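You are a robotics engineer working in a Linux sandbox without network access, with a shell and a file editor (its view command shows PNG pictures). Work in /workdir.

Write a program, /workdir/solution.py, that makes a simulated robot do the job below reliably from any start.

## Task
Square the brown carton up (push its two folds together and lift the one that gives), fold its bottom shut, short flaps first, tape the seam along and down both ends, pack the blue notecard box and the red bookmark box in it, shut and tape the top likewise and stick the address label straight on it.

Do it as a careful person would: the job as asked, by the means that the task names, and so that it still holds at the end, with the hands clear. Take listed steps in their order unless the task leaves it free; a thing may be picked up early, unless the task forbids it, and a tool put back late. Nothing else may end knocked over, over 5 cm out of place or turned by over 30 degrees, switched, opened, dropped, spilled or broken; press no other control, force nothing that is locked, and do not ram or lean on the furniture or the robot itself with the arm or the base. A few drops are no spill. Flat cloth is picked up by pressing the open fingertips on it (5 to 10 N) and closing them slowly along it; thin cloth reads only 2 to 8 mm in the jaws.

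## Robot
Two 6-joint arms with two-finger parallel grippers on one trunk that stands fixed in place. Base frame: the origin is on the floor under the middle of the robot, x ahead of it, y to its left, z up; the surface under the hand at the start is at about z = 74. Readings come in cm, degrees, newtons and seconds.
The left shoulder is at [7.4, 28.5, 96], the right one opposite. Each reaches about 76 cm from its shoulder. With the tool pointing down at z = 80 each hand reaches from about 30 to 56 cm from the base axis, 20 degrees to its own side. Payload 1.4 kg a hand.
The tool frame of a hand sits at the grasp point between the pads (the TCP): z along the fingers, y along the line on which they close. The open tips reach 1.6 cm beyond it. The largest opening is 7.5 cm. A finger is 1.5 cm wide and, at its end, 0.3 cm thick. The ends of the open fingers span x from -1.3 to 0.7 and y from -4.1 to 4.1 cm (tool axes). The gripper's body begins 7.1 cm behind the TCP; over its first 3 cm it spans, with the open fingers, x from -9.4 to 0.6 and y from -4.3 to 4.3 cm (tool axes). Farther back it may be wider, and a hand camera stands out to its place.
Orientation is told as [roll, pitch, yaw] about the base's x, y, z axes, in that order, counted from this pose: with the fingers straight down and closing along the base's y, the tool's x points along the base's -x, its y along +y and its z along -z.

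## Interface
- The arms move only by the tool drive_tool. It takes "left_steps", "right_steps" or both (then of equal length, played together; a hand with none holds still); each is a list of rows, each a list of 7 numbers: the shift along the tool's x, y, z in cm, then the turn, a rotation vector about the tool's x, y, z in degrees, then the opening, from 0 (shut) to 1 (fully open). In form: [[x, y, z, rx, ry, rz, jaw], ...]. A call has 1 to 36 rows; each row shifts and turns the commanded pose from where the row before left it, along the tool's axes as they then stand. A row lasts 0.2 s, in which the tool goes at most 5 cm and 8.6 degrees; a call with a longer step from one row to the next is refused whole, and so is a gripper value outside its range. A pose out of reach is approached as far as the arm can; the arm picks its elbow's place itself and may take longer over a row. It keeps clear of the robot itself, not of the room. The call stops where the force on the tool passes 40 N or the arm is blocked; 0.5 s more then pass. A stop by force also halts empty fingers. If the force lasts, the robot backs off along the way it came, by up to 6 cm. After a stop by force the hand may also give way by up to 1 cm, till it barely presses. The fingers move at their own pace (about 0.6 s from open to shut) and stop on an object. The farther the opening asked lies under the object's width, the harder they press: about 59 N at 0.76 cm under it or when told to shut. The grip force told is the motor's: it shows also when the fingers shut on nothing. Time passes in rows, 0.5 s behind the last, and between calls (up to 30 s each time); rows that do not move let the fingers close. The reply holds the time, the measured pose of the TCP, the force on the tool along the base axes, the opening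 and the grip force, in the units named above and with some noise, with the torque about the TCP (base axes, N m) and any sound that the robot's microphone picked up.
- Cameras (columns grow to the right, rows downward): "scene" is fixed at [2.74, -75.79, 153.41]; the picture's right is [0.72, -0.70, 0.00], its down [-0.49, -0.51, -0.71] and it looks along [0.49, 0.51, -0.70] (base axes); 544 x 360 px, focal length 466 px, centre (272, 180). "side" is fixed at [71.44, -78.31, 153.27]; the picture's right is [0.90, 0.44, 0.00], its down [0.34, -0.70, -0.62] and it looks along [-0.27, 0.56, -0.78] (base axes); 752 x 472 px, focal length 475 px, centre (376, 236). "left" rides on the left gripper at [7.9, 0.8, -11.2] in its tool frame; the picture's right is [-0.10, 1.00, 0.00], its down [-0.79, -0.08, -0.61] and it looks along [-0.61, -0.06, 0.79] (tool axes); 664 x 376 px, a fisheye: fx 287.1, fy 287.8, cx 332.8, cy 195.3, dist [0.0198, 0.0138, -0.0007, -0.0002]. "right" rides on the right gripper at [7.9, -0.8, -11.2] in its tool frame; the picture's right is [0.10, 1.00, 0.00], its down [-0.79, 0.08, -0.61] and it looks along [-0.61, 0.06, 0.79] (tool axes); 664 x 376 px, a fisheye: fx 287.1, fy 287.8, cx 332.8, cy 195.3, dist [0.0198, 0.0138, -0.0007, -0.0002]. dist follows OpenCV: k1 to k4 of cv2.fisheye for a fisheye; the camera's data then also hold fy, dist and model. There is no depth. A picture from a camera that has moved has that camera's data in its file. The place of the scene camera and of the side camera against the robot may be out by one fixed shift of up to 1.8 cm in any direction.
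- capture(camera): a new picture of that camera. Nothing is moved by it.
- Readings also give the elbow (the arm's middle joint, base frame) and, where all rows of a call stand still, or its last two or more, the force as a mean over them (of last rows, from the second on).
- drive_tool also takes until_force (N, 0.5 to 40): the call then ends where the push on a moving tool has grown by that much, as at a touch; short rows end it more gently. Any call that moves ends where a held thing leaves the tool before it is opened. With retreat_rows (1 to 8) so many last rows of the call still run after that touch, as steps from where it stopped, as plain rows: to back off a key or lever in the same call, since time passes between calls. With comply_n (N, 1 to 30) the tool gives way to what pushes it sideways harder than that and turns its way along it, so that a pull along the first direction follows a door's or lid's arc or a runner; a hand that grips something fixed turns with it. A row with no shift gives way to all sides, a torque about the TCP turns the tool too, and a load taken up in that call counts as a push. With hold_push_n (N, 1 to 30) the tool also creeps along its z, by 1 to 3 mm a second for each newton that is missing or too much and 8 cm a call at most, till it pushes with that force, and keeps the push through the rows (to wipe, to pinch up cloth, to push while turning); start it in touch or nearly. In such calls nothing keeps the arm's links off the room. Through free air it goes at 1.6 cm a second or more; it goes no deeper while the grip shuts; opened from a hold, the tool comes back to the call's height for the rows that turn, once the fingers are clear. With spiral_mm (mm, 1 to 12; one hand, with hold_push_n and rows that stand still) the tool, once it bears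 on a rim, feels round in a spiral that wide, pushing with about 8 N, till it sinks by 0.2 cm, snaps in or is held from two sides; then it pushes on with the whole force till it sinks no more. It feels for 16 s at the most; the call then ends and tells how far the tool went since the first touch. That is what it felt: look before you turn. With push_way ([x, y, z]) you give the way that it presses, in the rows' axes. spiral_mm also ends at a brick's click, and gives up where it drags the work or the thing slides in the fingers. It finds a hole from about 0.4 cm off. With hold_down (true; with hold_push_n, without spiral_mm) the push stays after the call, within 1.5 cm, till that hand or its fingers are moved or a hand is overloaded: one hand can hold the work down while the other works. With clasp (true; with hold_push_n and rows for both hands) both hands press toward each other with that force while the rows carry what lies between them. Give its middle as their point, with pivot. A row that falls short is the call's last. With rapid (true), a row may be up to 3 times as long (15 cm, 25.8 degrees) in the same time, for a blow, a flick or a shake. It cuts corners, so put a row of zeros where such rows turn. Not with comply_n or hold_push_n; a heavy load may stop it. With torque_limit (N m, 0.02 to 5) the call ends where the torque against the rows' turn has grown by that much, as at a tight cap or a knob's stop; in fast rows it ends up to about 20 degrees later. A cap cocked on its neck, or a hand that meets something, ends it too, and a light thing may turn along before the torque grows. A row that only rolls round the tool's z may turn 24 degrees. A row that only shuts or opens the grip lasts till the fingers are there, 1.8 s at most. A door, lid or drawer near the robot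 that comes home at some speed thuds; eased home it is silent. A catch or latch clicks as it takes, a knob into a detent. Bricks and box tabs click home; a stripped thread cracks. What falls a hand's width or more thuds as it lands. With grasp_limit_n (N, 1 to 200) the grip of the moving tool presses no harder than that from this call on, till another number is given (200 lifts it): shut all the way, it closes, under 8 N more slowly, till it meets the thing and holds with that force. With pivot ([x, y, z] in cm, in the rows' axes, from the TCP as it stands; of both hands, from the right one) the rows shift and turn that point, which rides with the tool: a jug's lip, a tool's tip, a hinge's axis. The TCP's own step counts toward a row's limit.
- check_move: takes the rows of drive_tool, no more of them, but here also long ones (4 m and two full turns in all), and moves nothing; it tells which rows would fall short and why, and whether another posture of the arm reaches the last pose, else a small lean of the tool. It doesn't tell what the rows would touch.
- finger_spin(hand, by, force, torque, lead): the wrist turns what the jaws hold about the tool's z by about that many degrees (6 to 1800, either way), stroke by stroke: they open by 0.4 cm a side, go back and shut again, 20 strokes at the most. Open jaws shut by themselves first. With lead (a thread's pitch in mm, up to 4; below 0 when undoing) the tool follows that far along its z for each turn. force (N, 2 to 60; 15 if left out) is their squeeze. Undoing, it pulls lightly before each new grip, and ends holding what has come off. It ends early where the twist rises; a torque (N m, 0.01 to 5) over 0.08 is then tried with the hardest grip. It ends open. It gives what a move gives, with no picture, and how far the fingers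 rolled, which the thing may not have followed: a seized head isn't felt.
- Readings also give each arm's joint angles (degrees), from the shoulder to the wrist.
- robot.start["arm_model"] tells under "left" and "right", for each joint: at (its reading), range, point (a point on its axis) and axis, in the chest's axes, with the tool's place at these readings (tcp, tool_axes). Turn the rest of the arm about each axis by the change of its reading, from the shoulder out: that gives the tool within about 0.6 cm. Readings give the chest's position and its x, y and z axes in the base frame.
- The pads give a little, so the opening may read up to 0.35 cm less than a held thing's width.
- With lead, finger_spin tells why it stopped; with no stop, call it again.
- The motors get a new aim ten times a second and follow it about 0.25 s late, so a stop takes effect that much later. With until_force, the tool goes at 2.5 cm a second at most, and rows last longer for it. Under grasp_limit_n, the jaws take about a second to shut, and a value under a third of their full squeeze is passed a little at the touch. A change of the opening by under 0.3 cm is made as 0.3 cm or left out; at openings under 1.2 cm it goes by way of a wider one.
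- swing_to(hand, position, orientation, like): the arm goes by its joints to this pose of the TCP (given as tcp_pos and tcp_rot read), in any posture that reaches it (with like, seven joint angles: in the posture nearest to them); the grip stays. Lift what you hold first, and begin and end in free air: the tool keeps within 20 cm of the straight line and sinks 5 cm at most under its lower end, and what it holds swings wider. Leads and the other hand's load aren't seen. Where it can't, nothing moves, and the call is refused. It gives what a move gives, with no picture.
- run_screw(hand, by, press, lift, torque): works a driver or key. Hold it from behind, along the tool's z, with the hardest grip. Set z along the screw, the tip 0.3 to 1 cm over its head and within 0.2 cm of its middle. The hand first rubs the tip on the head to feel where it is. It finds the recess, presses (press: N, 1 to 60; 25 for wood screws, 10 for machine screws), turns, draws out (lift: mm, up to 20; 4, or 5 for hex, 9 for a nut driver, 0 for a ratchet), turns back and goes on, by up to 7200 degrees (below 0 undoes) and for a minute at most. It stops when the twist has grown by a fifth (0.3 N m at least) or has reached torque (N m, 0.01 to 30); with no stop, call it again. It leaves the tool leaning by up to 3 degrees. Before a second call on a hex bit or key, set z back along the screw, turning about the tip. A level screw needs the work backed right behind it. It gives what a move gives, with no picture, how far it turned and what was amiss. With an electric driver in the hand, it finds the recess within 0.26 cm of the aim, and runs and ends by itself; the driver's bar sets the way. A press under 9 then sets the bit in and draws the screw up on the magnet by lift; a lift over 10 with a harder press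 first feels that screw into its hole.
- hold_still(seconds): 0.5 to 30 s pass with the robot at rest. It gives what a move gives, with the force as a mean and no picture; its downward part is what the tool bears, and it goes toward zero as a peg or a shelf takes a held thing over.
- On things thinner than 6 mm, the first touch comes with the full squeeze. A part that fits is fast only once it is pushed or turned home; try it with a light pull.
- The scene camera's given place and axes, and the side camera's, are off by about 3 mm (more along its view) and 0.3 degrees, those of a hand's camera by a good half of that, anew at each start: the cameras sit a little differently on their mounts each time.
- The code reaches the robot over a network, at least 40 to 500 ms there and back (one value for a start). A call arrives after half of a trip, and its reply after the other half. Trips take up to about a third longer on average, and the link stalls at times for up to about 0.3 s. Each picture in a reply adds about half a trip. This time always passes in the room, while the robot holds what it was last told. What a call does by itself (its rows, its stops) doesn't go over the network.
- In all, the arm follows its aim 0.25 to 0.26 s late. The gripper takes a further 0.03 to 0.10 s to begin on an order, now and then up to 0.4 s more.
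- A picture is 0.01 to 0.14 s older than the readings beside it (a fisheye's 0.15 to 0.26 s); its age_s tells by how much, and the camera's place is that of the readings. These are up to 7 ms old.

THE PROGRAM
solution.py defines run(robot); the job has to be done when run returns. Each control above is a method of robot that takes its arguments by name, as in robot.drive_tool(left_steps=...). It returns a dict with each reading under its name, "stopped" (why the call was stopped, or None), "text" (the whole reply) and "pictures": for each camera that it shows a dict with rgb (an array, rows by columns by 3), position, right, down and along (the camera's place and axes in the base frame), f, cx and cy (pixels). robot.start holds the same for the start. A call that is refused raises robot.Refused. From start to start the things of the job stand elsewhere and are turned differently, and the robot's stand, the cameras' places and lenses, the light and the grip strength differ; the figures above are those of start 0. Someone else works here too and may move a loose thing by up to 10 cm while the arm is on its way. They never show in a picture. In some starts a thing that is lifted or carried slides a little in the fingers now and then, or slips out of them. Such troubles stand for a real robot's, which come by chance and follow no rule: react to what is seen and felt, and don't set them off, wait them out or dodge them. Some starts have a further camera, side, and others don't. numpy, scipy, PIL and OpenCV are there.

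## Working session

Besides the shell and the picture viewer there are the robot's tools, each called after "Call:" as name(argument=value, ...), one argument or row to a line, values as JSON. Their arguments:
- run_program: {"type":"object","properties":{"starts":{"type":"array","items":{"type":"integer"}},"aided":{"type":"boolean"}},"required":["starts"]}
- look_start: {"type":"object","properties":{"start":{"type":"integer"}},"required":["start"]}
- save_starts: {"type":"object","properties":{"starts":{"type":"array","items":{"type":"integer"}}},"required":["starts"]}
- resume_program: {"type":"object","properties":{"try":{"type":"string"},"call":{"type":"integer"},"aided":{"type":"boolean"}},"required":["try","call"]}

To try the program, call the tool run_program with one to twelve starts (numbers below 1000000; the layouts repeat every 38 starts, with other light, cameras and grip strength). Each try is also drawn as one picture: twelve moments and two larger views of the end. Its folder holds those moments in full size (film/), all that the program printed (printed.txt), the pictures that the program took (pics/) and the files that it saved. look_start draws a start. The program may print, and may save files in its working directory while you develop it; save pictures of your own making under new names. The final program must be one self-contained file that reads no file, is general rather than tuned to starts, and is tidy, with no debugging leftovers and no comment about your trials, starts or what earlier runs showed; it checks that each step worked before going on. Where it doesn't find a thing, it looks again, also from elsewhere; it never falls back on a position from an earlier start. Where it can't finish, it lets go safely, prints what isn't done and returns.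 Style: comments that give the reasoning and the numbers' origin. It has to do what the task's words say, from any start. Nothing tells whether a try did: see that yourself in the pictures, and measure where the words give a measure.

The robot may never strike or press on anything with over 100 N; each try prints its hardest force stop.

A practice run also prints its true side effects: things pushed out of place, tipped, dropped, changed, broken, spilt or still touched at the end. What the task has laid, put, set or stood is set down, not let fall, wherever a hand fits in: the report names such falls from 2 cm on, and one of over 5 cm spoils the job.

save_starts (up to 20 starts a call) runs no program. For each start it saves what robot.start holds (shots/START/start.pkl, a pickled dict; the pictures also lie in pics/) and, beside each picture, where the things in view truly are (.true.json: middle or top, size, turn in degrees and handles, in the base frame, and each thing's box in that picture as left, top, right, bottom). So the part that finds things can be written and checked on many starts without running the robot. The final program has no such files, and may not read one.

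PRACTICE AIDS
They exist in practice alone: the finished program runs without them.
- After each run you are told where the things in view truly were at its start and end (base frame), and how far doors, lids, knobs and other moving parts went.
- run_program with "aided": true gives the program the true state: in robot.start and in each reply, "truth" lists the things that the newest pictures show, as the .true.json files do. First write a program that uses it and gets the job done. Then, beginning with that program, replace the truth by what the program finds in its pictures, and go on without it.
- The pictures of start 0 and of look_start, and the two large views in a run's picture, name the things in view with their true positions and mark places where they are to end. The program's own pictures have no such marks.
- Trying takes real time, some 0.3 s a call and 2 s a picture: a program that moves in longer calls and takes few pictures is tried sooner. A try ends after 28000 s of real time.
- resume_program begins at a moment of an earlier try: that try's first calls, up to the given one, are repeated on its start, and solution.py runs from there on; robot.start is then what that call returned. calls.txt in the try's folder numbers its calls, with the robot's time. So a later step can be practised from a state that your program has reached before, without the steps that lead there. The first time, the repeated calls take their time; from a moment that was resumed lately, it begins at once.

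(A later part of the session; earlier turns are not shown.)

Call:
run_program(
  starts=[146,184],
  aided=true,
)

```text
start 146: the program ran to its end; ended at 1271 s after 629 calls; force stops 1, the hardest at 40 N; side effects: none; picture: runs/112_start146/film.png
truly, at the start (base frame, cm): brown carton middle [45.9, -22.7, 74.2], turned -74.0 degrees; blue notecard box middle [42.7, 4.0, 75.6], turned -77.0 degrees; brown carton inside top [41.9, -23.9, 81.6], turned -74.0 degrees; red bookmark box middle [47.7, 20.8, 75.3], turned -60.0 degrees; address label middle [53.1, -1.1, 81.5], turned -94.0 degrees; brown carton left bottom flap middle [37.2, -21.8, 74.8], turned to 0.0 degrees (shut 90.0, open 0.0); brown carton front bottom flap middle [37.7, -25.0, 74.2], turned to 0.0 degrees (shut 90.0, open 0.0); brown carton left wall middle [45.1, -19.6, 74.8], turned to 2.0 degrees (shut 90.0, open 0.0); brown carton back bottom flap middle [41.6, -39.0, 75.1], turned to 0.0 degrees (shut 90.0, open 0.0); brown carton left top flap middle [52.9, -17.4, 74.8], turned to 0.0 degrees (shut 90.0, open 0.0); brown carton front top flap middle [54.1, -20.5, 74.2], turned to 0.0 degrees (shut 90.0, open 0.0); brown carton back wall middle [49.8, -36.7, 75.1], turned to 178.0 degrees (shut 90.0, open 0.0); brown carton right bottom flap middle [42.9, -42.0, 74.4], turned to -0.0 degrees (shut 90.0, open 0.0); brown carton right wall middle [50.7, -39.9, 74.4], turned to 2.0 degrees (shut 90.0, open 0.0); brown carton back top flap middle [58.0, -34.4, 75.1], turned to 0.0 degrees (shut 90.0, open 0.0); label feeder middle [56.6, -1.3, 77.7], turned -94.0 degrees
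truly, at the end (base frame, cm): brown carton middle [34.2, 4.1, 86.1], turned -133.0 degrees; blue notecard box middle [42.5, 30.9, 75.6], turned -78.0 degrees; brown carton inside top [39.6, -1.0, 90.4], turned -133.0 degrees; red bookmark box middle [47.7, 20.8, 75.3], turned -60.0 degrees; brown carton right wall middle [32.2, -8.8, 86.1], turned to 89.4 degrees (shut 90.0, open 0.0); brown carton right bottom flap middle [34.7, -6.2, 90.7], turned to 87.4 degrees (shut 90.0, open 0.0); brown carton right top flap middle [32.2, -8.8, 78.0], turned to 0.1 degrees (shut 90.0, open 0.0); brown carton front bottom flap middle [36.3, 2.1, 93.2], turned to 53.0 degrees (shut 90.0, open 0.0); red tape gun middle [49.0, -57.9, 76.9], turned 29.0 degrees
truly, parts that move: brown carton left bottom flap turns from 90 (shut) to 0 (open) degrees: 0 at the start, -29.1 to 143.3 on the way, 87.5 at the end; brown carton front bottom flap turns from 90 (shut) to 0 (open) degrees: 0 at the start, -1.2 to 90.3 on the way, 53 at the end; brown carton left wall turns from 90 (shut) to 0 (open) degrees: 2 at the start, 2 to 100.1 on the way, 89.4 at the end; brown carton back bottom flap turns from 90 (shut) to 0 (open) degrees: 0 at the start, -30 to 90.3 on the way, 51.4 at the end; brown carton left top flap turns from 90 (shut) to 0 (open) degrees: 0 at the start, -1.1 to 0.4 on the way, 0 at the end; brown carton front top flap turns from 90 (shut) to 0 (open) degrees: 0 at the start, -0.3 to 2.1 on the way, 1.2 at the end; brown carton back wall turns from 90 (shut) to 0 (open) degrees: 178 at the start, 79.9 to 178 on the way, 90.6 at the end; brown carton right bottom flap turns from 90 (shut) to 0 (open) degrees: -0 at the start, -0.9 to 146.7 on the way, 87.4 at the end

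start 184: the program ran to its end; ended at 2265 s after 1138 calls; force stops 0; side effects: none; picture: runs/112_start184/film.png
truly, at the start (base frame, cm): brown carton middle [45.9, -22.7, 74.2], turned -74.0 degrees; blue notecard box middle [42.7, 4.0, 75.6], turned -77.0 degrees; brown carton inside top [41.9, -23.9, 81.6], turned -74.0 degrees; red bookmark box middle [47.7, 20.8, 75.3], turned -60.0 degrees; address label middle [53.1, -1.1, 81.5], turned -94.0 degrees; brown carton left bottom flap middle [37.2, -21.8, 74.8], turned to 0.0 degrees (shut 90.0, open 0.0); brown carton front bottom flap middle [37.7, -25.0, 74.2], turned to 0.0 degrees (shut 90.0, open 0.0); brown carton left wall middle [45.1, -19.6, 74.8], turned to 2.0 degrees (shut 90.0, open 0.0); brown carton back bottom flap middle [41.6, -39.0, 75.1], turned to 0.0 degrees (shut 90.0, open 0.0); brown carton right bottom flap middle [42.9, -42.0, 74.4], turned to -0.0 degrees (shut 90.0, open 0.0); brown carton back wall middle [49.8, -36.7, 75.1], turned to 178.0 degrees (shut 90.0, open 0.0); brown carton left top flap middle [52.9, -17.4, 74.8], turned to 0.0 degrees (shut 90.0, open 0.0); brown carton front top flap middle [54.1, -20.5, 74.2], turned to 0.0 degrees (shut 90.0, open 0.0); brown carton right wall middle [50.7, -39.9, 74.4], turned to 2.0 degrees (shut 90.0, open 0.0); brown carton back top flap middle [58.0, -34.4, 75.1], turned to 0.0 degrees (shut 90.0, open 0.0); teal stream sample card middle [55.1, 63.2, 75.7], turned -89.0 degrees
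truly, at the end (base frame, cm): blue notecard box middle [42.5, 30.6, 75.6], turned -78.0 degrees; brown carton inside top [30.0, 14.7, 7.6], turned -17.0 degrees; red bookmark box middle [47.7, 20.8, 75.3], turned -60.0 degrees; address label middle [53.3, -1.1, 81.5], turned -94.0 degrees; red tape gun middle [48.6, -57.9, 76.9], turned 30.0 degrees
truly, parts that move: brown carton left bottom flap turns from 90 (shut) to 0 (open) degrees: 0 at the start, -4.3 to 0.6 on the way, -4.3 at the end; brown carton front bottom flap turns from 90 (shut) to 0 (open) degrees: 0 at the start, -0.2 to 0 on the way, -0 at the end; brown carton left wall turns from 90 (shut) to 0 (open) degrees: 2 at the start, 2 to 6.4 on the way, 5.2 at the end; brown carton back bottom flap turns from 90 (shut) to 0 (open) degrees: 0 at the start, 0 to 0.3 on the way, 0.3 at the end; brown carton right bottom flap turns from 90 (shut) to 0 (open) degrees: -0 at the start, -0 to -0 on the way, 0 at the end; brown carton back wall turns from 90 (shut) to 0 (open) degrees: 178 at the start, 173.6 to 178 on the way, 174.8 at the end; brown carton left top flap turns from 90 (shut) to 0 (open) degrees: 0 at the start, -0.5 to 0.4 on the way, -0.5 at the end; brown carton front top flap turns from 90 (shut) to 0 (open) degrees: 0 at the start, -0.1 to 0.8 on the way, 0.8 at the end
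```

```bash
cd /workdir && ./lg 112 | cut -c1-170 | awk '{k=$0; gsub(/[0-9#.-]/,"",k); if(k==p){c++}else{print}; p=k}' | head -60; cat dev/plan.py | head -30; grep -l "start32\b" /dev/null; ls -d runs/*_start32 runs/*_start70 runs/*_start108 2>/dev/null
```

```text
--- 112_start146
offset [-0.4 0.1 0]
 =0@56 =1@74 =2@92
 #161 STOP stopped in row 13 (left hand): the arm was blocked (hand on something outside); the commanded pose is now the measured one
 #179 seen [42.1 -23.2 74.7] hd82 c4 [0 0 0 0] m0.97 | [42.1 -23.3 74.6] hd82 sh2 T:-1,0,0,0
 #249 STOP stopped in row 13 (left hand): the arm was blocked (hand on something outside); the commanded pose is now the measured one
 #250 STOP stopped in row 12 (left hand): the force on the tool passed its limit at 40 N (the readings are from after the stop); the commanded pose is now the measured on
 #267 seen [39.5 -13.6 74.6] hd69 c3 [0 0 0 0] m0.97 | [39.6 -13.7 74.6] hd68 sh2 B:0,-0,0,1
Trying again: the carton does not stay open
 #309 seen [38.3 -11.6 81.2] hd104 c79 [0 0 0 0] m0.96 | [38.2 -11.6 81.5] hd101 sh78 B:0,-0,0,1
 =3@309
 #326 seen [45.7 -16.3 86.2] hd132 c107 [0 0 0 0] m0.94 | [45.6 -16.6 86.1] hd132 sh70 B:-0,-0,-0,-8 T:0,0,1,0
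 =4@326
 #371 seen [45.1 -16.6 86.2] hd132 c91 [89 89 -1 -7] m0.93 | [45.0 -16.6 86.1] hd133 sh88 B:79,79,-1,-6 T:0,0,-0,1
 =5@371
 #401 seen [43.6 -16.0 86.2] hd129 c89 [87 86 43 42] m0.90 | [43.6 -16.1 86.1] hd129 sh89 B:88,88,47,46 T:0,0,1,1
 =6@401
Trying again: the roller has not got onto the top
 #461 seen [37.2 -8.2 86.2] hd119 c92 [90 90 90 90] m0.89 | [37.2 -8.3 86.1] hd120 sh87 B:89,89,53,53 T:0,0,1,1
Trying again: there is no room to tape the carton
 #530 seen [39.5 -0.4 86.2] hd48 c95 [86 86 45 45] m0.93 | [39.2 -1.0 86.1] hd47 sh89 B:88,87,53,51 T:0,0,1,-0
Trying again: there is no room to tape the carton
Looking again: there is no room to tape the carton
 #560 seen [39.0 -0.9 86.2] hd47 c91 [86 86 45 45] m0.89 | [39.2 -1.0 86.1] hd47 sh89 B:88,87,53,51 T:0,0,1,-0
Trying again: there is no room to tape the carton
Looking again: there is no room to tape the carton
 #581 seen [39.0 -0.9 86.2] hd47 c90 [86 86 45 45] m0.90 | [39.2 -1.0 86.1] hd47 sh89 B:88,87,53,51 T:0,0,1,-0
Trying again: there is no room to tape the carton
Looking again: there is no room to tape the carton
 #602 seen [39.1 -0.9 86.2] hd47 c91 [86 86 45 45] m0.90 | [39.2 -1.0 86.1] hd47 sh89 B:88,87,53,51 T:0,0,1,-0
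Trying again: there is no room to tape the carton
Looking again: there is no room to tape the carton
 #623 seen [39.0 -0.9 86.2] hd47 c91 [86 86 45 45] m0.89 | [39.2 -1.0 86.1] hd47 sh89 B:88,87,53,51 T:0,0,1,-0
Not done 7 taping the bottom: there is no room to tape the carton #623
> label [7.9 -0.7 -12.1] turn-63.5 tilt180 z[74.0, 74.1]
--- 112_start184
offset [-0.2 0.2 0]
 =0@56 =1@74 =2@92
 #161 STOP stopped in row 13 (left hand): the arm was blocked (hand on something outside); the commanded pose is now the measured one
 #165 HEARD thud, thud
Trying again: the carton is not as it should be
Trying again: the carton is not to be seen
Looking again: the carton is not to be seen
 #318 STOP stopped in row 4 (left hand): the arm was blocked (hand on something outside); the commanded pose is now the measured one
Looking again: the folds do not give
Trying again: the carton is not as it should be
Trying again: the carton is not to be seen
Looking again: the carton is not to be seen
 #478 STOP stopped in row 4 (left hand): the arm was blocked (hand on something outside); the commanded pose is now the measured one
Trying again: the carton is not as it should be
Trying again: the carton is not to be seen
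Looking again: the carton is not to be seen
 #636 STOP stopped in row 4 (left hand): the arm was blocked (hand on something outside); the commanded pose is now the measured one
Trying again: the carton is not as it should be
Trying again: the carton is not to be seen
Looking again: the carton is not to be seen
 #794 STOP stopped in row 4 (left hand): the arm was blocked (hand on something outside); the commanded pose is now the measured one
Looking again: the folds do not give
Trying again: the carton is not as it should be
Trying again: the carton is not to be seen
"""top views of layouts / Work states"""
import sys; sys.path.insert(0,'/workdir/dev')
from data import *
def layout(n):
    L=pickle.load(open('/workdir/dev/layouts.pkl','rb'))[n]; w=Work.__new__(Work); w.arms=Arms(Fake(n)); w.things={}; w.homes={}; w.carried={}
    lo,hi=np.array((L['edge'],-78,64.)),np.array((95.7,max(L['gun'][1]+94,L['blue'][1]+8,L['red'][1]+8),74)); w.table=Box((lo+hi)/2,np.eye(3),(hi-lo)/2)
    w.note(leaflet_at(laid(LEAFLET_FOOT,*L['leaf'])))
    for t,k in((GUN,'gun'),(GOODS[0],'blue'),(GOODS[1],'red'),(LABEL,'label')): w.note(laid(t,*L[k]))
    w.note(feeder_under(w.things['label'])); w.note(lying_carton(L['carton'][:2],L['carton'][2],FLAT)); return w
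H=dict(vars(__import__('core'))); exec(open('/workdir/dev/harness.py').read(),H); why=H['why']
def last(n):
    w=Work.__new__(Work); w.arms=Arms(Fake(0)); w.eyes=Eyes.__new__(Eyes)
    for o,d in zip((w,w.arms,w.eyes),H['thaw'](pickle.load(open(f'/tmp/mock/last{n}.pkl','rb')))): o.__dict__.update(d)
    return w
def draw(w,title='',k=2.6,extra=()):
    im=np.full((int(85*k),int(125*k),3),255,'u1'); px=lambda p:np.int32(np.c_[(45-p[:,1])*k,(95-p[:,0])*k])
    cv2.fillConvexPoly(im,cv2.convexHull(px(w.table.corners())),(215,215,215))
    for y in range(-70,50,10): cv2.line(im,*map(tuple,px(vec([(0,y),(99,y)])).tolist()),(190,190,190) if y else (120,120,120))
    for x in range(20,90,10): cv2.line(im,*map(tuple,px(vec([(x,-99),(x,99)])).tolist()),(190,190,190) if x!=50 else (120,120,120))
    C={'carton':(60,130,190),'tape gun':(0,0,150),'blue notecard box':(255,0,0),'red bookmark box':(0,0,255),'label':(255,255,255)}
    for n,t in sorted(w.things.items(),key=lambda a:a[0]=='label'):
        for p in t.parts(): cv2.fillConvexPoly(im,cv2.convexHull(px(p)),C.get(n,(90,90,90)))
    for t in extra: cv2.polylines(im,[cv2.convexHull(px(t.box().corners()))],1,(0,160,0))
    cv2.putText(im,str(title),(3,16),0,.55,(0,0,0),2); return im
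def sheet(ims,c=4):
    ims=list(ims); ims+=[ims[0]*0]*(-len(ims)%c); cv2.imwrite('/workdir/v/a.png',np.vstack([np.hstack(ims[i:i+c]) for i in range(0,len(ims),c)]))
if __name__=='__main__': sheet(draw(layout(int(n)),n) for n in sys.argv[1:])
runs/094_start32
runs/101_start32
runs/102_start32
runs/103_start108
runs/104_start108
runs/106_start108
```

```bash
cd /workdir && ./lq 112 | head -80 && wc -l src/*.py
```

```text
--- 112_start146
 #161 STOP row 13 (left hand): the arm was blocked (hand on something outside)
 #162 STOP row 35 (left hand): the arm was blocked (hand on something outside)
 #163 STOP row 25 (left hand): the arm was blocked (hand on something outside)
 #164 STOP row 26 (left hand): the arm was blocked (hand on something outside)
 #249 STOP row 13 (left hand): the arm was blocked (hand on something outside)
 #250 STOP row 12 (left hand): force 40 N
Trying again: the carton does not stay open
Trying again: the roller has not got onto the top
Trying again: there is no room to tape the carton
Trying again: there is no room to tape the carton
Looking again: there is no room to tape the carton
Trying again: there is no room to tape the carton
Looking again: there is no room to tape the carton
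Trying again: there is no room to tape the carton
Looking again: there is no room to tape the carton
Trying again: there is no room to tape the carton
Looking again: there is no room to tape the carton
Not done 7 taping the bottom: there is no room to tape the carton #623
> label [7.9 -0.7 -12.1] turn-63.5 tilt180 z[74.0, 74.1]
--- 112_start184
 #161 STOP row 13 (left hand): the arm was blocked (hand on something outside)
 #163 STOP row 2 (left hand): the arm was blocked (hand on something outside)
 #165 HEARD thud, thud
Trying again: the carton is not as it should be
Trying again: the carton is not to be seen
Looking again: the carton is not to be seen
 #318 STOP row 4 (left hand): the arm was blocked (hand on something outside)
 #319 STOP row 11 (left hand): the arm was blocked (hand on something outside)
 #320 STOP row 5 (left hand): the arm was blocked (hand on something outside)
 #321 STOP row 7 (left hand): the arm was blocked (hand on something outside)
Looking again: the folds do not give
Trying again: the carton is not as it should be
Trying again: the carton is not to be seen
Looking again: the carton is not to be seen
 #478 STOP row 4 (left hand): the arm was blocked (hand on something outside)
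 #479 STOP row 4 (left hand): the arm was blocked (hand on something outside)
 #480 STOP row 5 (left hand): the arm was blocked (hand on something outside)
 #481 STOP row 6 (left hand): the arm was blocked (hand on something outside)
Trying again: the carton is not as it should be
Trying again: the carton is not to be seen
Looking again: the carton is not to be seen
 #636 STOP row 4 (left hand): the arm was blocked (hand on something outside)
 #637 STOP row 11 (left hand): the arm was blocked (hand on something outside)
 #638 STOP row 5 (left hand): the arm was blocked (hand on something outside)
 #639 STOP row 7 (left hand): the arm was blocked (hand on something outside)
Trying again: the carton is not as it should be
Trying again: the carton is not to be seen
Looking again: the carton is not to be seen
 #794 STOP row 4 (left hand): the arm was blocked (hand on something outside)
 #795 STOP row 11 (left hand): the arm was blocked (hand on something outside)
 #796 STOP row 5 (left hand): the arm was blocked (hand on something outside)
 #797 STOP row 7 (left hand): the arm was blocked (hand on something outside)
Looking again: the folds do not give
Trying again: the carton is not as it should be
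Trying again: the carton is not to be seen
Looking again: the carton is not to be seen
 #954 STOP row 4 (left hand): the arm was blocked (hand on something outside)
 #955 STOP row 4 (left hand): the arm was blocked (hand on something outside)
 #956 STOP row 5 (left hand): the arm was blocked (hand on something outside)
 #957 STOP row 6 (left hand): the arm was blocked (hand on something outside)
Trying again: the carton is not as it should be
Trying again: the carton is not to be seen
Looking again: the carton is not to be seen
 #1112 STOP row 4 (left hand): the arm was blocked (hand on something outside)
 #1113 STOP row 11 (left hand): the arm was blocked (hand on something outside)
 #1114 STOP row 5 (left hand): the arm was blocked (hand on something outside)
 #1115 STOP row 7 (left hand): the arm was blocked (hand on something outside)
Looking again: the folds do not give
Not done 3 squaring the carton up: the carton is not as it should be #1132
> label [24.1 -4.9 5.9] turn-64.4
   108 src/00_head.py
   408 src/10_arm.py
   205 src/20_eyes.py
   284 src/30_shapes.py
   362 src/40_room.py
   306 src/50_carry.py
   256 src/60_square.py
   264 src/65_flaps.py
   181 src/70_tape.py
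   104 src/75_turn.py
    79 src/77_pack.py
   163 src/80_label.py
   186 src/90_job.py
  2906 total
```

```bash
cd /workdir && cat src/60_square.py
```

```text
# ---------------------------------------------------------------- squaring the carton up

# Up to this corner angle the right fold lies low enough to be met along the table.
NEARLY_FLAT = 10


def opened(flat, corner):
    """The lying tube at another corner angle, its lower wall where it was."""
    return lying_carton(flat.place + level(flat.yaw) * WIDTH / 2 * (cos(flat.corner) - cos(corner)), flat.yaw, corner)


# Ways to hold the hands at the folds: the slant against the carton's length, and the roll. Slanted,
# the left hand has its body on the side away from the wall that is going to rise before it.
AT_FOLDS = {"left": [(180, -90), (180, 90), (155, 90), (205, -90)], "right": list(product((-20, 0, 20), (90, -90)))}


def on_fold(flat, hand, style, corner, push=0.0, lift=2.0):
    """The left fingertips against the left fold; the right fold in the notch of the right ones.

    The right hand pushes along the short wall, which keeps the fold in the notch, and lifts it with
    the 2 N that the four creases take.
    """
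    d, lower = level(flat.yaw), flat.walls()[0][3]
    out, onwards = Z * sin(corner) - d * cos(corner), Z * cos(corner) + d * sin(corner)
    force, (slant, roll) = lift * onwards - push * out, style
    if hand == "left":
        turn = pointing(flat.yaw + slant, np.interp(corner, (40, 80), (33, 38)), roll)
        return tips_at(lower + d * LENGTH / 2, turn, 0, -d * (force @ d) - (2 + 0.1 * push) * Z)
    tilt = np.interp(corner, (30, 70, 90, 120), (35, 52, 45, 30))
    return tips_at(lower - d * LENGTH / 2 + (WIDTH - 0.1) * out, pointing(flat.yaw + slant, tilt, roll), 0.13, force)


def together(poses):
    """From a list of both hands' aims to each hand's list."""
    return {hand: [pose[hand] for pose in poses] for hand in poses[0]}


def beside_fold(flat, hand, style, height):
    aim = on_fold(flat, hand, style, flat.corner * (flat.corner > NEARLY_FLAT))
    return Aim(aim.place + level(flat.yaw) * (2 if hand == "left" else -2) + height * Z, aim.turn, aim.jaw)


def ease_at_fold(work, flat, hand, style):
    way = [beside_fold(flat, hand, style, height) for height in (0, 2.5, 5)]
    way += [on_fold(flat, hand, style, corner) for corner in ((30, 70, 90, 115, 140) if hand == "right" else ())]
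    yield min(work.ease(flat, **{hand: way}), work.over_table(way[0].tip) - 1)
    # The robot keeps its commands clear of the trunk, and they lie well beyond the fold.
    yield gaps_to(work.arms.commanded_balls(hand, [on_fold(flat, hand, style, 7, 17)]), []).min() + 2


def leaning_wall(flat):
    """The left wall with its flaps when the tube is leant over farthest."""
    (middle, *_), (along, *_), (inward, *_) = opened(flat, 140).walls()
    return Box(middle, np.c_[along, inward, cross(along, inward)], vec(WIDTH / 2, CARD / 2, CREASE[0] + FLAP[0]))


def square_up(work, push):
    arms, flat, d = work.arms, work.carton, level(work.carton.yaw)
    styles = {hand: choose("square the carton up", AT_FOLDS[hand],
                           lambda style: ease_at_fold(work, flat, hand, style)) for hand in HANDS}

    def ways(steps, hands=HANDS):
        return {hand: [on_fold(flat, hand, styles[hand], *step) for step in steps] for hand in hands}

    def corner_felt():
        span = arms.measured("right").tip - arms.measured("left").tip + LENGTH * d
        return np.degrees(np.arctan2(span[2], -span @ d))

    work.travel(**{hand: beside_fold(flat, hand, styles[hand], 5) for hand in HANDS})
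    # The tips slide up to the folds on the table, so that they meet both layers.
    arms.move(step=1.5, **{hand: replace(beside_fold(flat, hand, styles[hand], -0.1), force=-2 * Z) for hand in HANDS})
    arms.move(step=0.7, **ways([(flat.corner, 2, 0)] if flat.corner > NEARLY_FLAT else [(0, 2, -2), (0, 12, -2)]))
    # The flat carton buckles at about 14 N, and then takes less and less.
    steps = [(3, 12, 0), (7, push, 0.5), (15, push, 1), (25, 11, 2), (40, 8, 2), (55, 6, 2), (70, 5, 2)]
    # Short of upright, the tube would slide off to the left as soon as that hand leaves.
    for lift in (1.5, 4, 7):
        arms.move(step=0.8, turn=3, **ways([step for step in steps if step[0] > corner_felt() - 3] + [(90, 6, lift)]))
        if corner_felt() > 86:
            break
    # The soft left arm has given way a little, and the tube with it.
    flat = flat.slid(np.clip((arms.measured("left").tip - arms.aim["left"].tip) @ d, 0, 2) * d)
    work.note(opened(flat, corner_felt()))
    check(work.carton.corner > 86, "the folds do not give")
    arms.move(left=beside_fold(opened(flat, FLAT), "left", styles["left"], 2), **ways([(93, 7, 1.5)], ["right"]))
    work.rest("left")
    # The creases spring back by about 50 degrees, so the tube is leant over as far as it goes.
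    arms.move(step=0.8, turn=3, **ways([(100, 7, 1.5), (115, 6, 1.5), (128, 4, 1.5), (140, 3, 1.5), (130, 1, 0),
                                        (115, 0, 0), (100, 0, 0)], ["right"]))
    arms.move(right=arms.aim["right"].shifted(5 * Z))
    work.note(opened(flat, 80))


def tipped(place, yaw, angle, corner):
    """The tube with its near end raised from lying (0 degrees) to standing (90)."""
    d = level(yaw)
    return Carton(place, turned(d * angle) @ np.c_[d, Z, cross(d, Z)], corner)


def raising(lying, standing):
    """The carton on its way from lying to standing, 2.5 cm clear of the table."""
    way = []
    for k in np.linspace(0, 1, 7):
        place = lying.place + k * (standing.place - lying.place)
        place[2] = TABLE + 2.5 + (standing.place[2] - TABLE) * sin(90 * k) + (lying.place[2] - TABLE) * cos(90 * k)
        way.append(replace(tipped(place, lying.yaw + k * wrap(standing.yaw - lying.yaw), 90 * k, lying.corner),
                           upper=lying.upper))
    return way


# Ways to pinch a flap for raising: the hand, its slant off the tube's axis, its droop, and how far
# along the flap it goes towards its own side.
PINCHES = [("left", 55, 20, 0), ("left", 55, 35, 5), ("left", 70, 35, 5), ("right", 55, 20, 0)]


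def pinching_long(carton, pinch, lying, jaw=0):
    """On the uppermost flap at the near end, from the hand's own side.

    As far as the tube is lying, the fingers droop against the flap, to keep the hand off the trunk.
    That leaves the flap bent out by 8 degrees, which the standing pose allows for.
    """
    (hand, slant, droop, along), (d, n, u) = pinch, carton.turn.T
    side, droop = d if hand == "left" else -d, 8 + lying * (droop - 8)
    point = carton.walls()[0][2] - (CREASE[2] + FLAP[2] - 2.5) * u + along * side
    return tips_at(point, axes((u * cos(droop) - n * sin(droop)) * cos(slant) - side * sin(slant), side), jaw)


def taking_long(lying, pinch):
    on = pinching_long(lying, pinch, 1, 0.5)
    return [on.shifted(1.5 * Z - 5 * lying.turn[:, 2]), on]


def room_to_pinch(work, lying):
    return roomiest(PINCHES, lambda pinch: work.ease(lying, **{pinch[0]: taking_long(lying, pinch)}))[1]


def standing_way(pinch, lying, standing):
    """Aims for: the open fingers off the flap, on it, the raising, setting down, drawing off."""
    poses = raising(lying, standing)
    way = [pinching_long(pose, pinch, k) for pose, k in zip(poses, np.linspace(1, 0, len(poses)))]
    last = way[-1].shifted(-2.6 * Z)
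    return [*taking_long(lying, pinch), *way, last, replace(last, jaw=0.5).backed(6)]


def stand_up(work, place_for):
    """Raise the lying tube by a long flap and stand it at place_for(work, a further rating)."""
    if room_to_pinch(work, work.carton) < -0.3:
        slide(work, "raise the carton", product(work.edge + np.arange(9, 28, 2), range(-28, -2, 3), range(70, 120, 10)),
              lambda tube: [room_to_pinch(work, tube) + 0.5])
    arms, lying = work.arms, work.carton

    def pinch_for(standing):
        def rate(pinch):
            way = standing_way(pinch, lying, standing)
            # Where the flap is taken is not up to the place, so that counts only where it is tight.
            yield 3 * work.ease(without=["carton"], **{pinch[0]: way[:3]}) + 2
            yield work.ease(without=["carton"], **{pinch[0]: way[3:]})

        return roomiest(PINCHES, rate)

    standing = place_for(work, lambda place: (work.passage(raising(lying, place)), pinch_for(place)[1]))
    pinch = pinch_for(standing)[0]
    hand, (off, on, *way, down, away) = pinch[0], standing_way(pinch, lying, standing)
    work.travel(**{hand: off})
    arms.move(**{hand: on})
    check(0.05 < arms.grip(hand, 0) < 1, "the fingers have missed the flap")
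    arms.load[hand] = Load(1.0, (lying.place - on.place) @ on.turn)
    arms.move(turn=5, **{hand: way})
    arms.move(step=1, **{hand: down})
    arms.load[hand] = Load()
    arms.grip(hand, 0.5)
    arms.move(**{hand: away})
    # The lower long wall is now the near one.
    work.note(replace(standing, corner=180 - lying.corner))


def pressing(carton, spots, force=0.0, before=None):
    """Shut fingertips on spots on top of the carton. The table holds it back with half of their force."""
    aims, top = {}, carton.box().corners()[:, 2].max() - 0.2
    for hand, (spot, turn) in spots.items():
        point = carton.place + carton.turn @ spot
        pull = np.zeros(3) if before is None else point - before.place - before.turn @ spot
        pull = 0.5 * pull / max(np.linalg.norm(pull), 0.3)
        aims[hand] = tips_at(vec(*point[:2], top), turn, 0, force * (pull - Z))
    return aims


def sliding(carton, goal, share=1.0):
    change = vec(*(goal.place - carton.place)[:2], wrap(goal.yaw - carton.yaw))
    return [carton.slid(k * change) for k in np.linspace(0, share, 7)]


def drags(carton, goal):
    """Ways to drag the carton towards the goal: one hand can only shift it, two can also turn it.

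    The pads' rubber touches only while the fingers tilt by under 30 degrees, and the pull adds a few.
    """
    single = [(sliding(carton, goal), {"right": (np.zeros(3), pointing(20, tilt))}) for tilt in (10, 24)]
    double, inside = [], np.abs(carton.box().half - 2.8)
    for share, far, across, tilt in product((1, 0.6, 0.3), (13, 9), (90, 115, 65, 140), (18, 24)):
        way = sliding(carton, goal, share)
        spot = np.clip(far * level(across) @ way[3].turn, -inside, inside)
        double.append((way, {"left": (spot, pointing(-50, tilt)), "right": (-spot, pointing(35, 20))}))
    if abs(wrap(goal.yaw - carton.yaw)) < 1:
        return single + double
    return double + drags(carton, laid(carton, *goal.place[:2], carton.yaw))[:2]


def drag(work, goal):
    """Drag the flat or the shut carton towards the goal."""
    arms, carton = work.arms, work.carton

    def rate(choice):
        yield work.passage(choice[0]) + 1
        yield work.ease(carton, **together([pressing(pose, choice[1]) for pose in choice[0]]))

    way, spots = choose("drag the carton", drags(carton, goal), rate)
    work.travel(**{hand: aim.shifted(5 * Z) for hand, aim in pressing(carton, spots).items()})
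    # Slowly, as the arms are stiff along their fingers and the carton may not lie quite flat.
    check(arms.move(step=0.6, **together([pressing(carton, spots, force) for force in (0, 6)])),
          "the carton does not lie flat")
    arms.move(step=1, **together([pressing(pose, spots, 6, before) for before, pose in zip(way, way[1:])]))
    # Friction holds the soft arms back by a centimetre or two, which is added to their aims.
    arms.move(step=1, **{hand: arms.aim[hand].shifted((arms.aim[hand].tip - arms.measured(hand).tip) * (1, 1, 0))
                         for hand in spots})
    arms.move(**{hand: [aim, aim.shifted(6 * Z)] for hand, aim in pressing(way[-1], spots).items()})
    work.note(way[-1])


def bring_flat(work):
    """Drag the flat carton to where both hands can square it up and one can then raise it."""
    def rooms_at(flat):
        tube = opened(flat, 80)
        yield work.gap_round(flat) + 1
        yield min(apart(leaning_wall(flat), box) for box in work.boxes("table", "carton")) + 0.5
        yield work.over_table(flat.place) - 3
        for hand in HANDS:
            yield roomiest(AT_FOLDS[hand], partial(ease_at_fold, work, flat, hand), ample=3)[1]
        # A tube that lies too near the trunk to be raised can still be slid off between both hands.
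        yield max(room_to_pinch(work, tube) + 1, min(1.5, least(rooms_to_clasp(work, [tube, tube]))))

    def rate(goal):
        yield work.passage(sliding(flat, goal)) + 1
        yield from rooms_at(goal)

    for drags_left in range(5, -1, -1):
        flat = work.find(work.carton, work.look_at("right", work.carton.place, 38) + work.picture(*work.eyes.fixed))
        now = least(rooms_at(flat))
        if now > 0.3 * drags_left or not drags_left:
            return
        spots = product(work.edge + np.arange(6, 30, 2.5), range(-34, -8, 3), (*range(60, 125, 10), flat.yaw))
        goal, room = best_place(flat, spots, rate, ample=3)
        if now > room - 0.8:
            return
        drag(work, goal)
```

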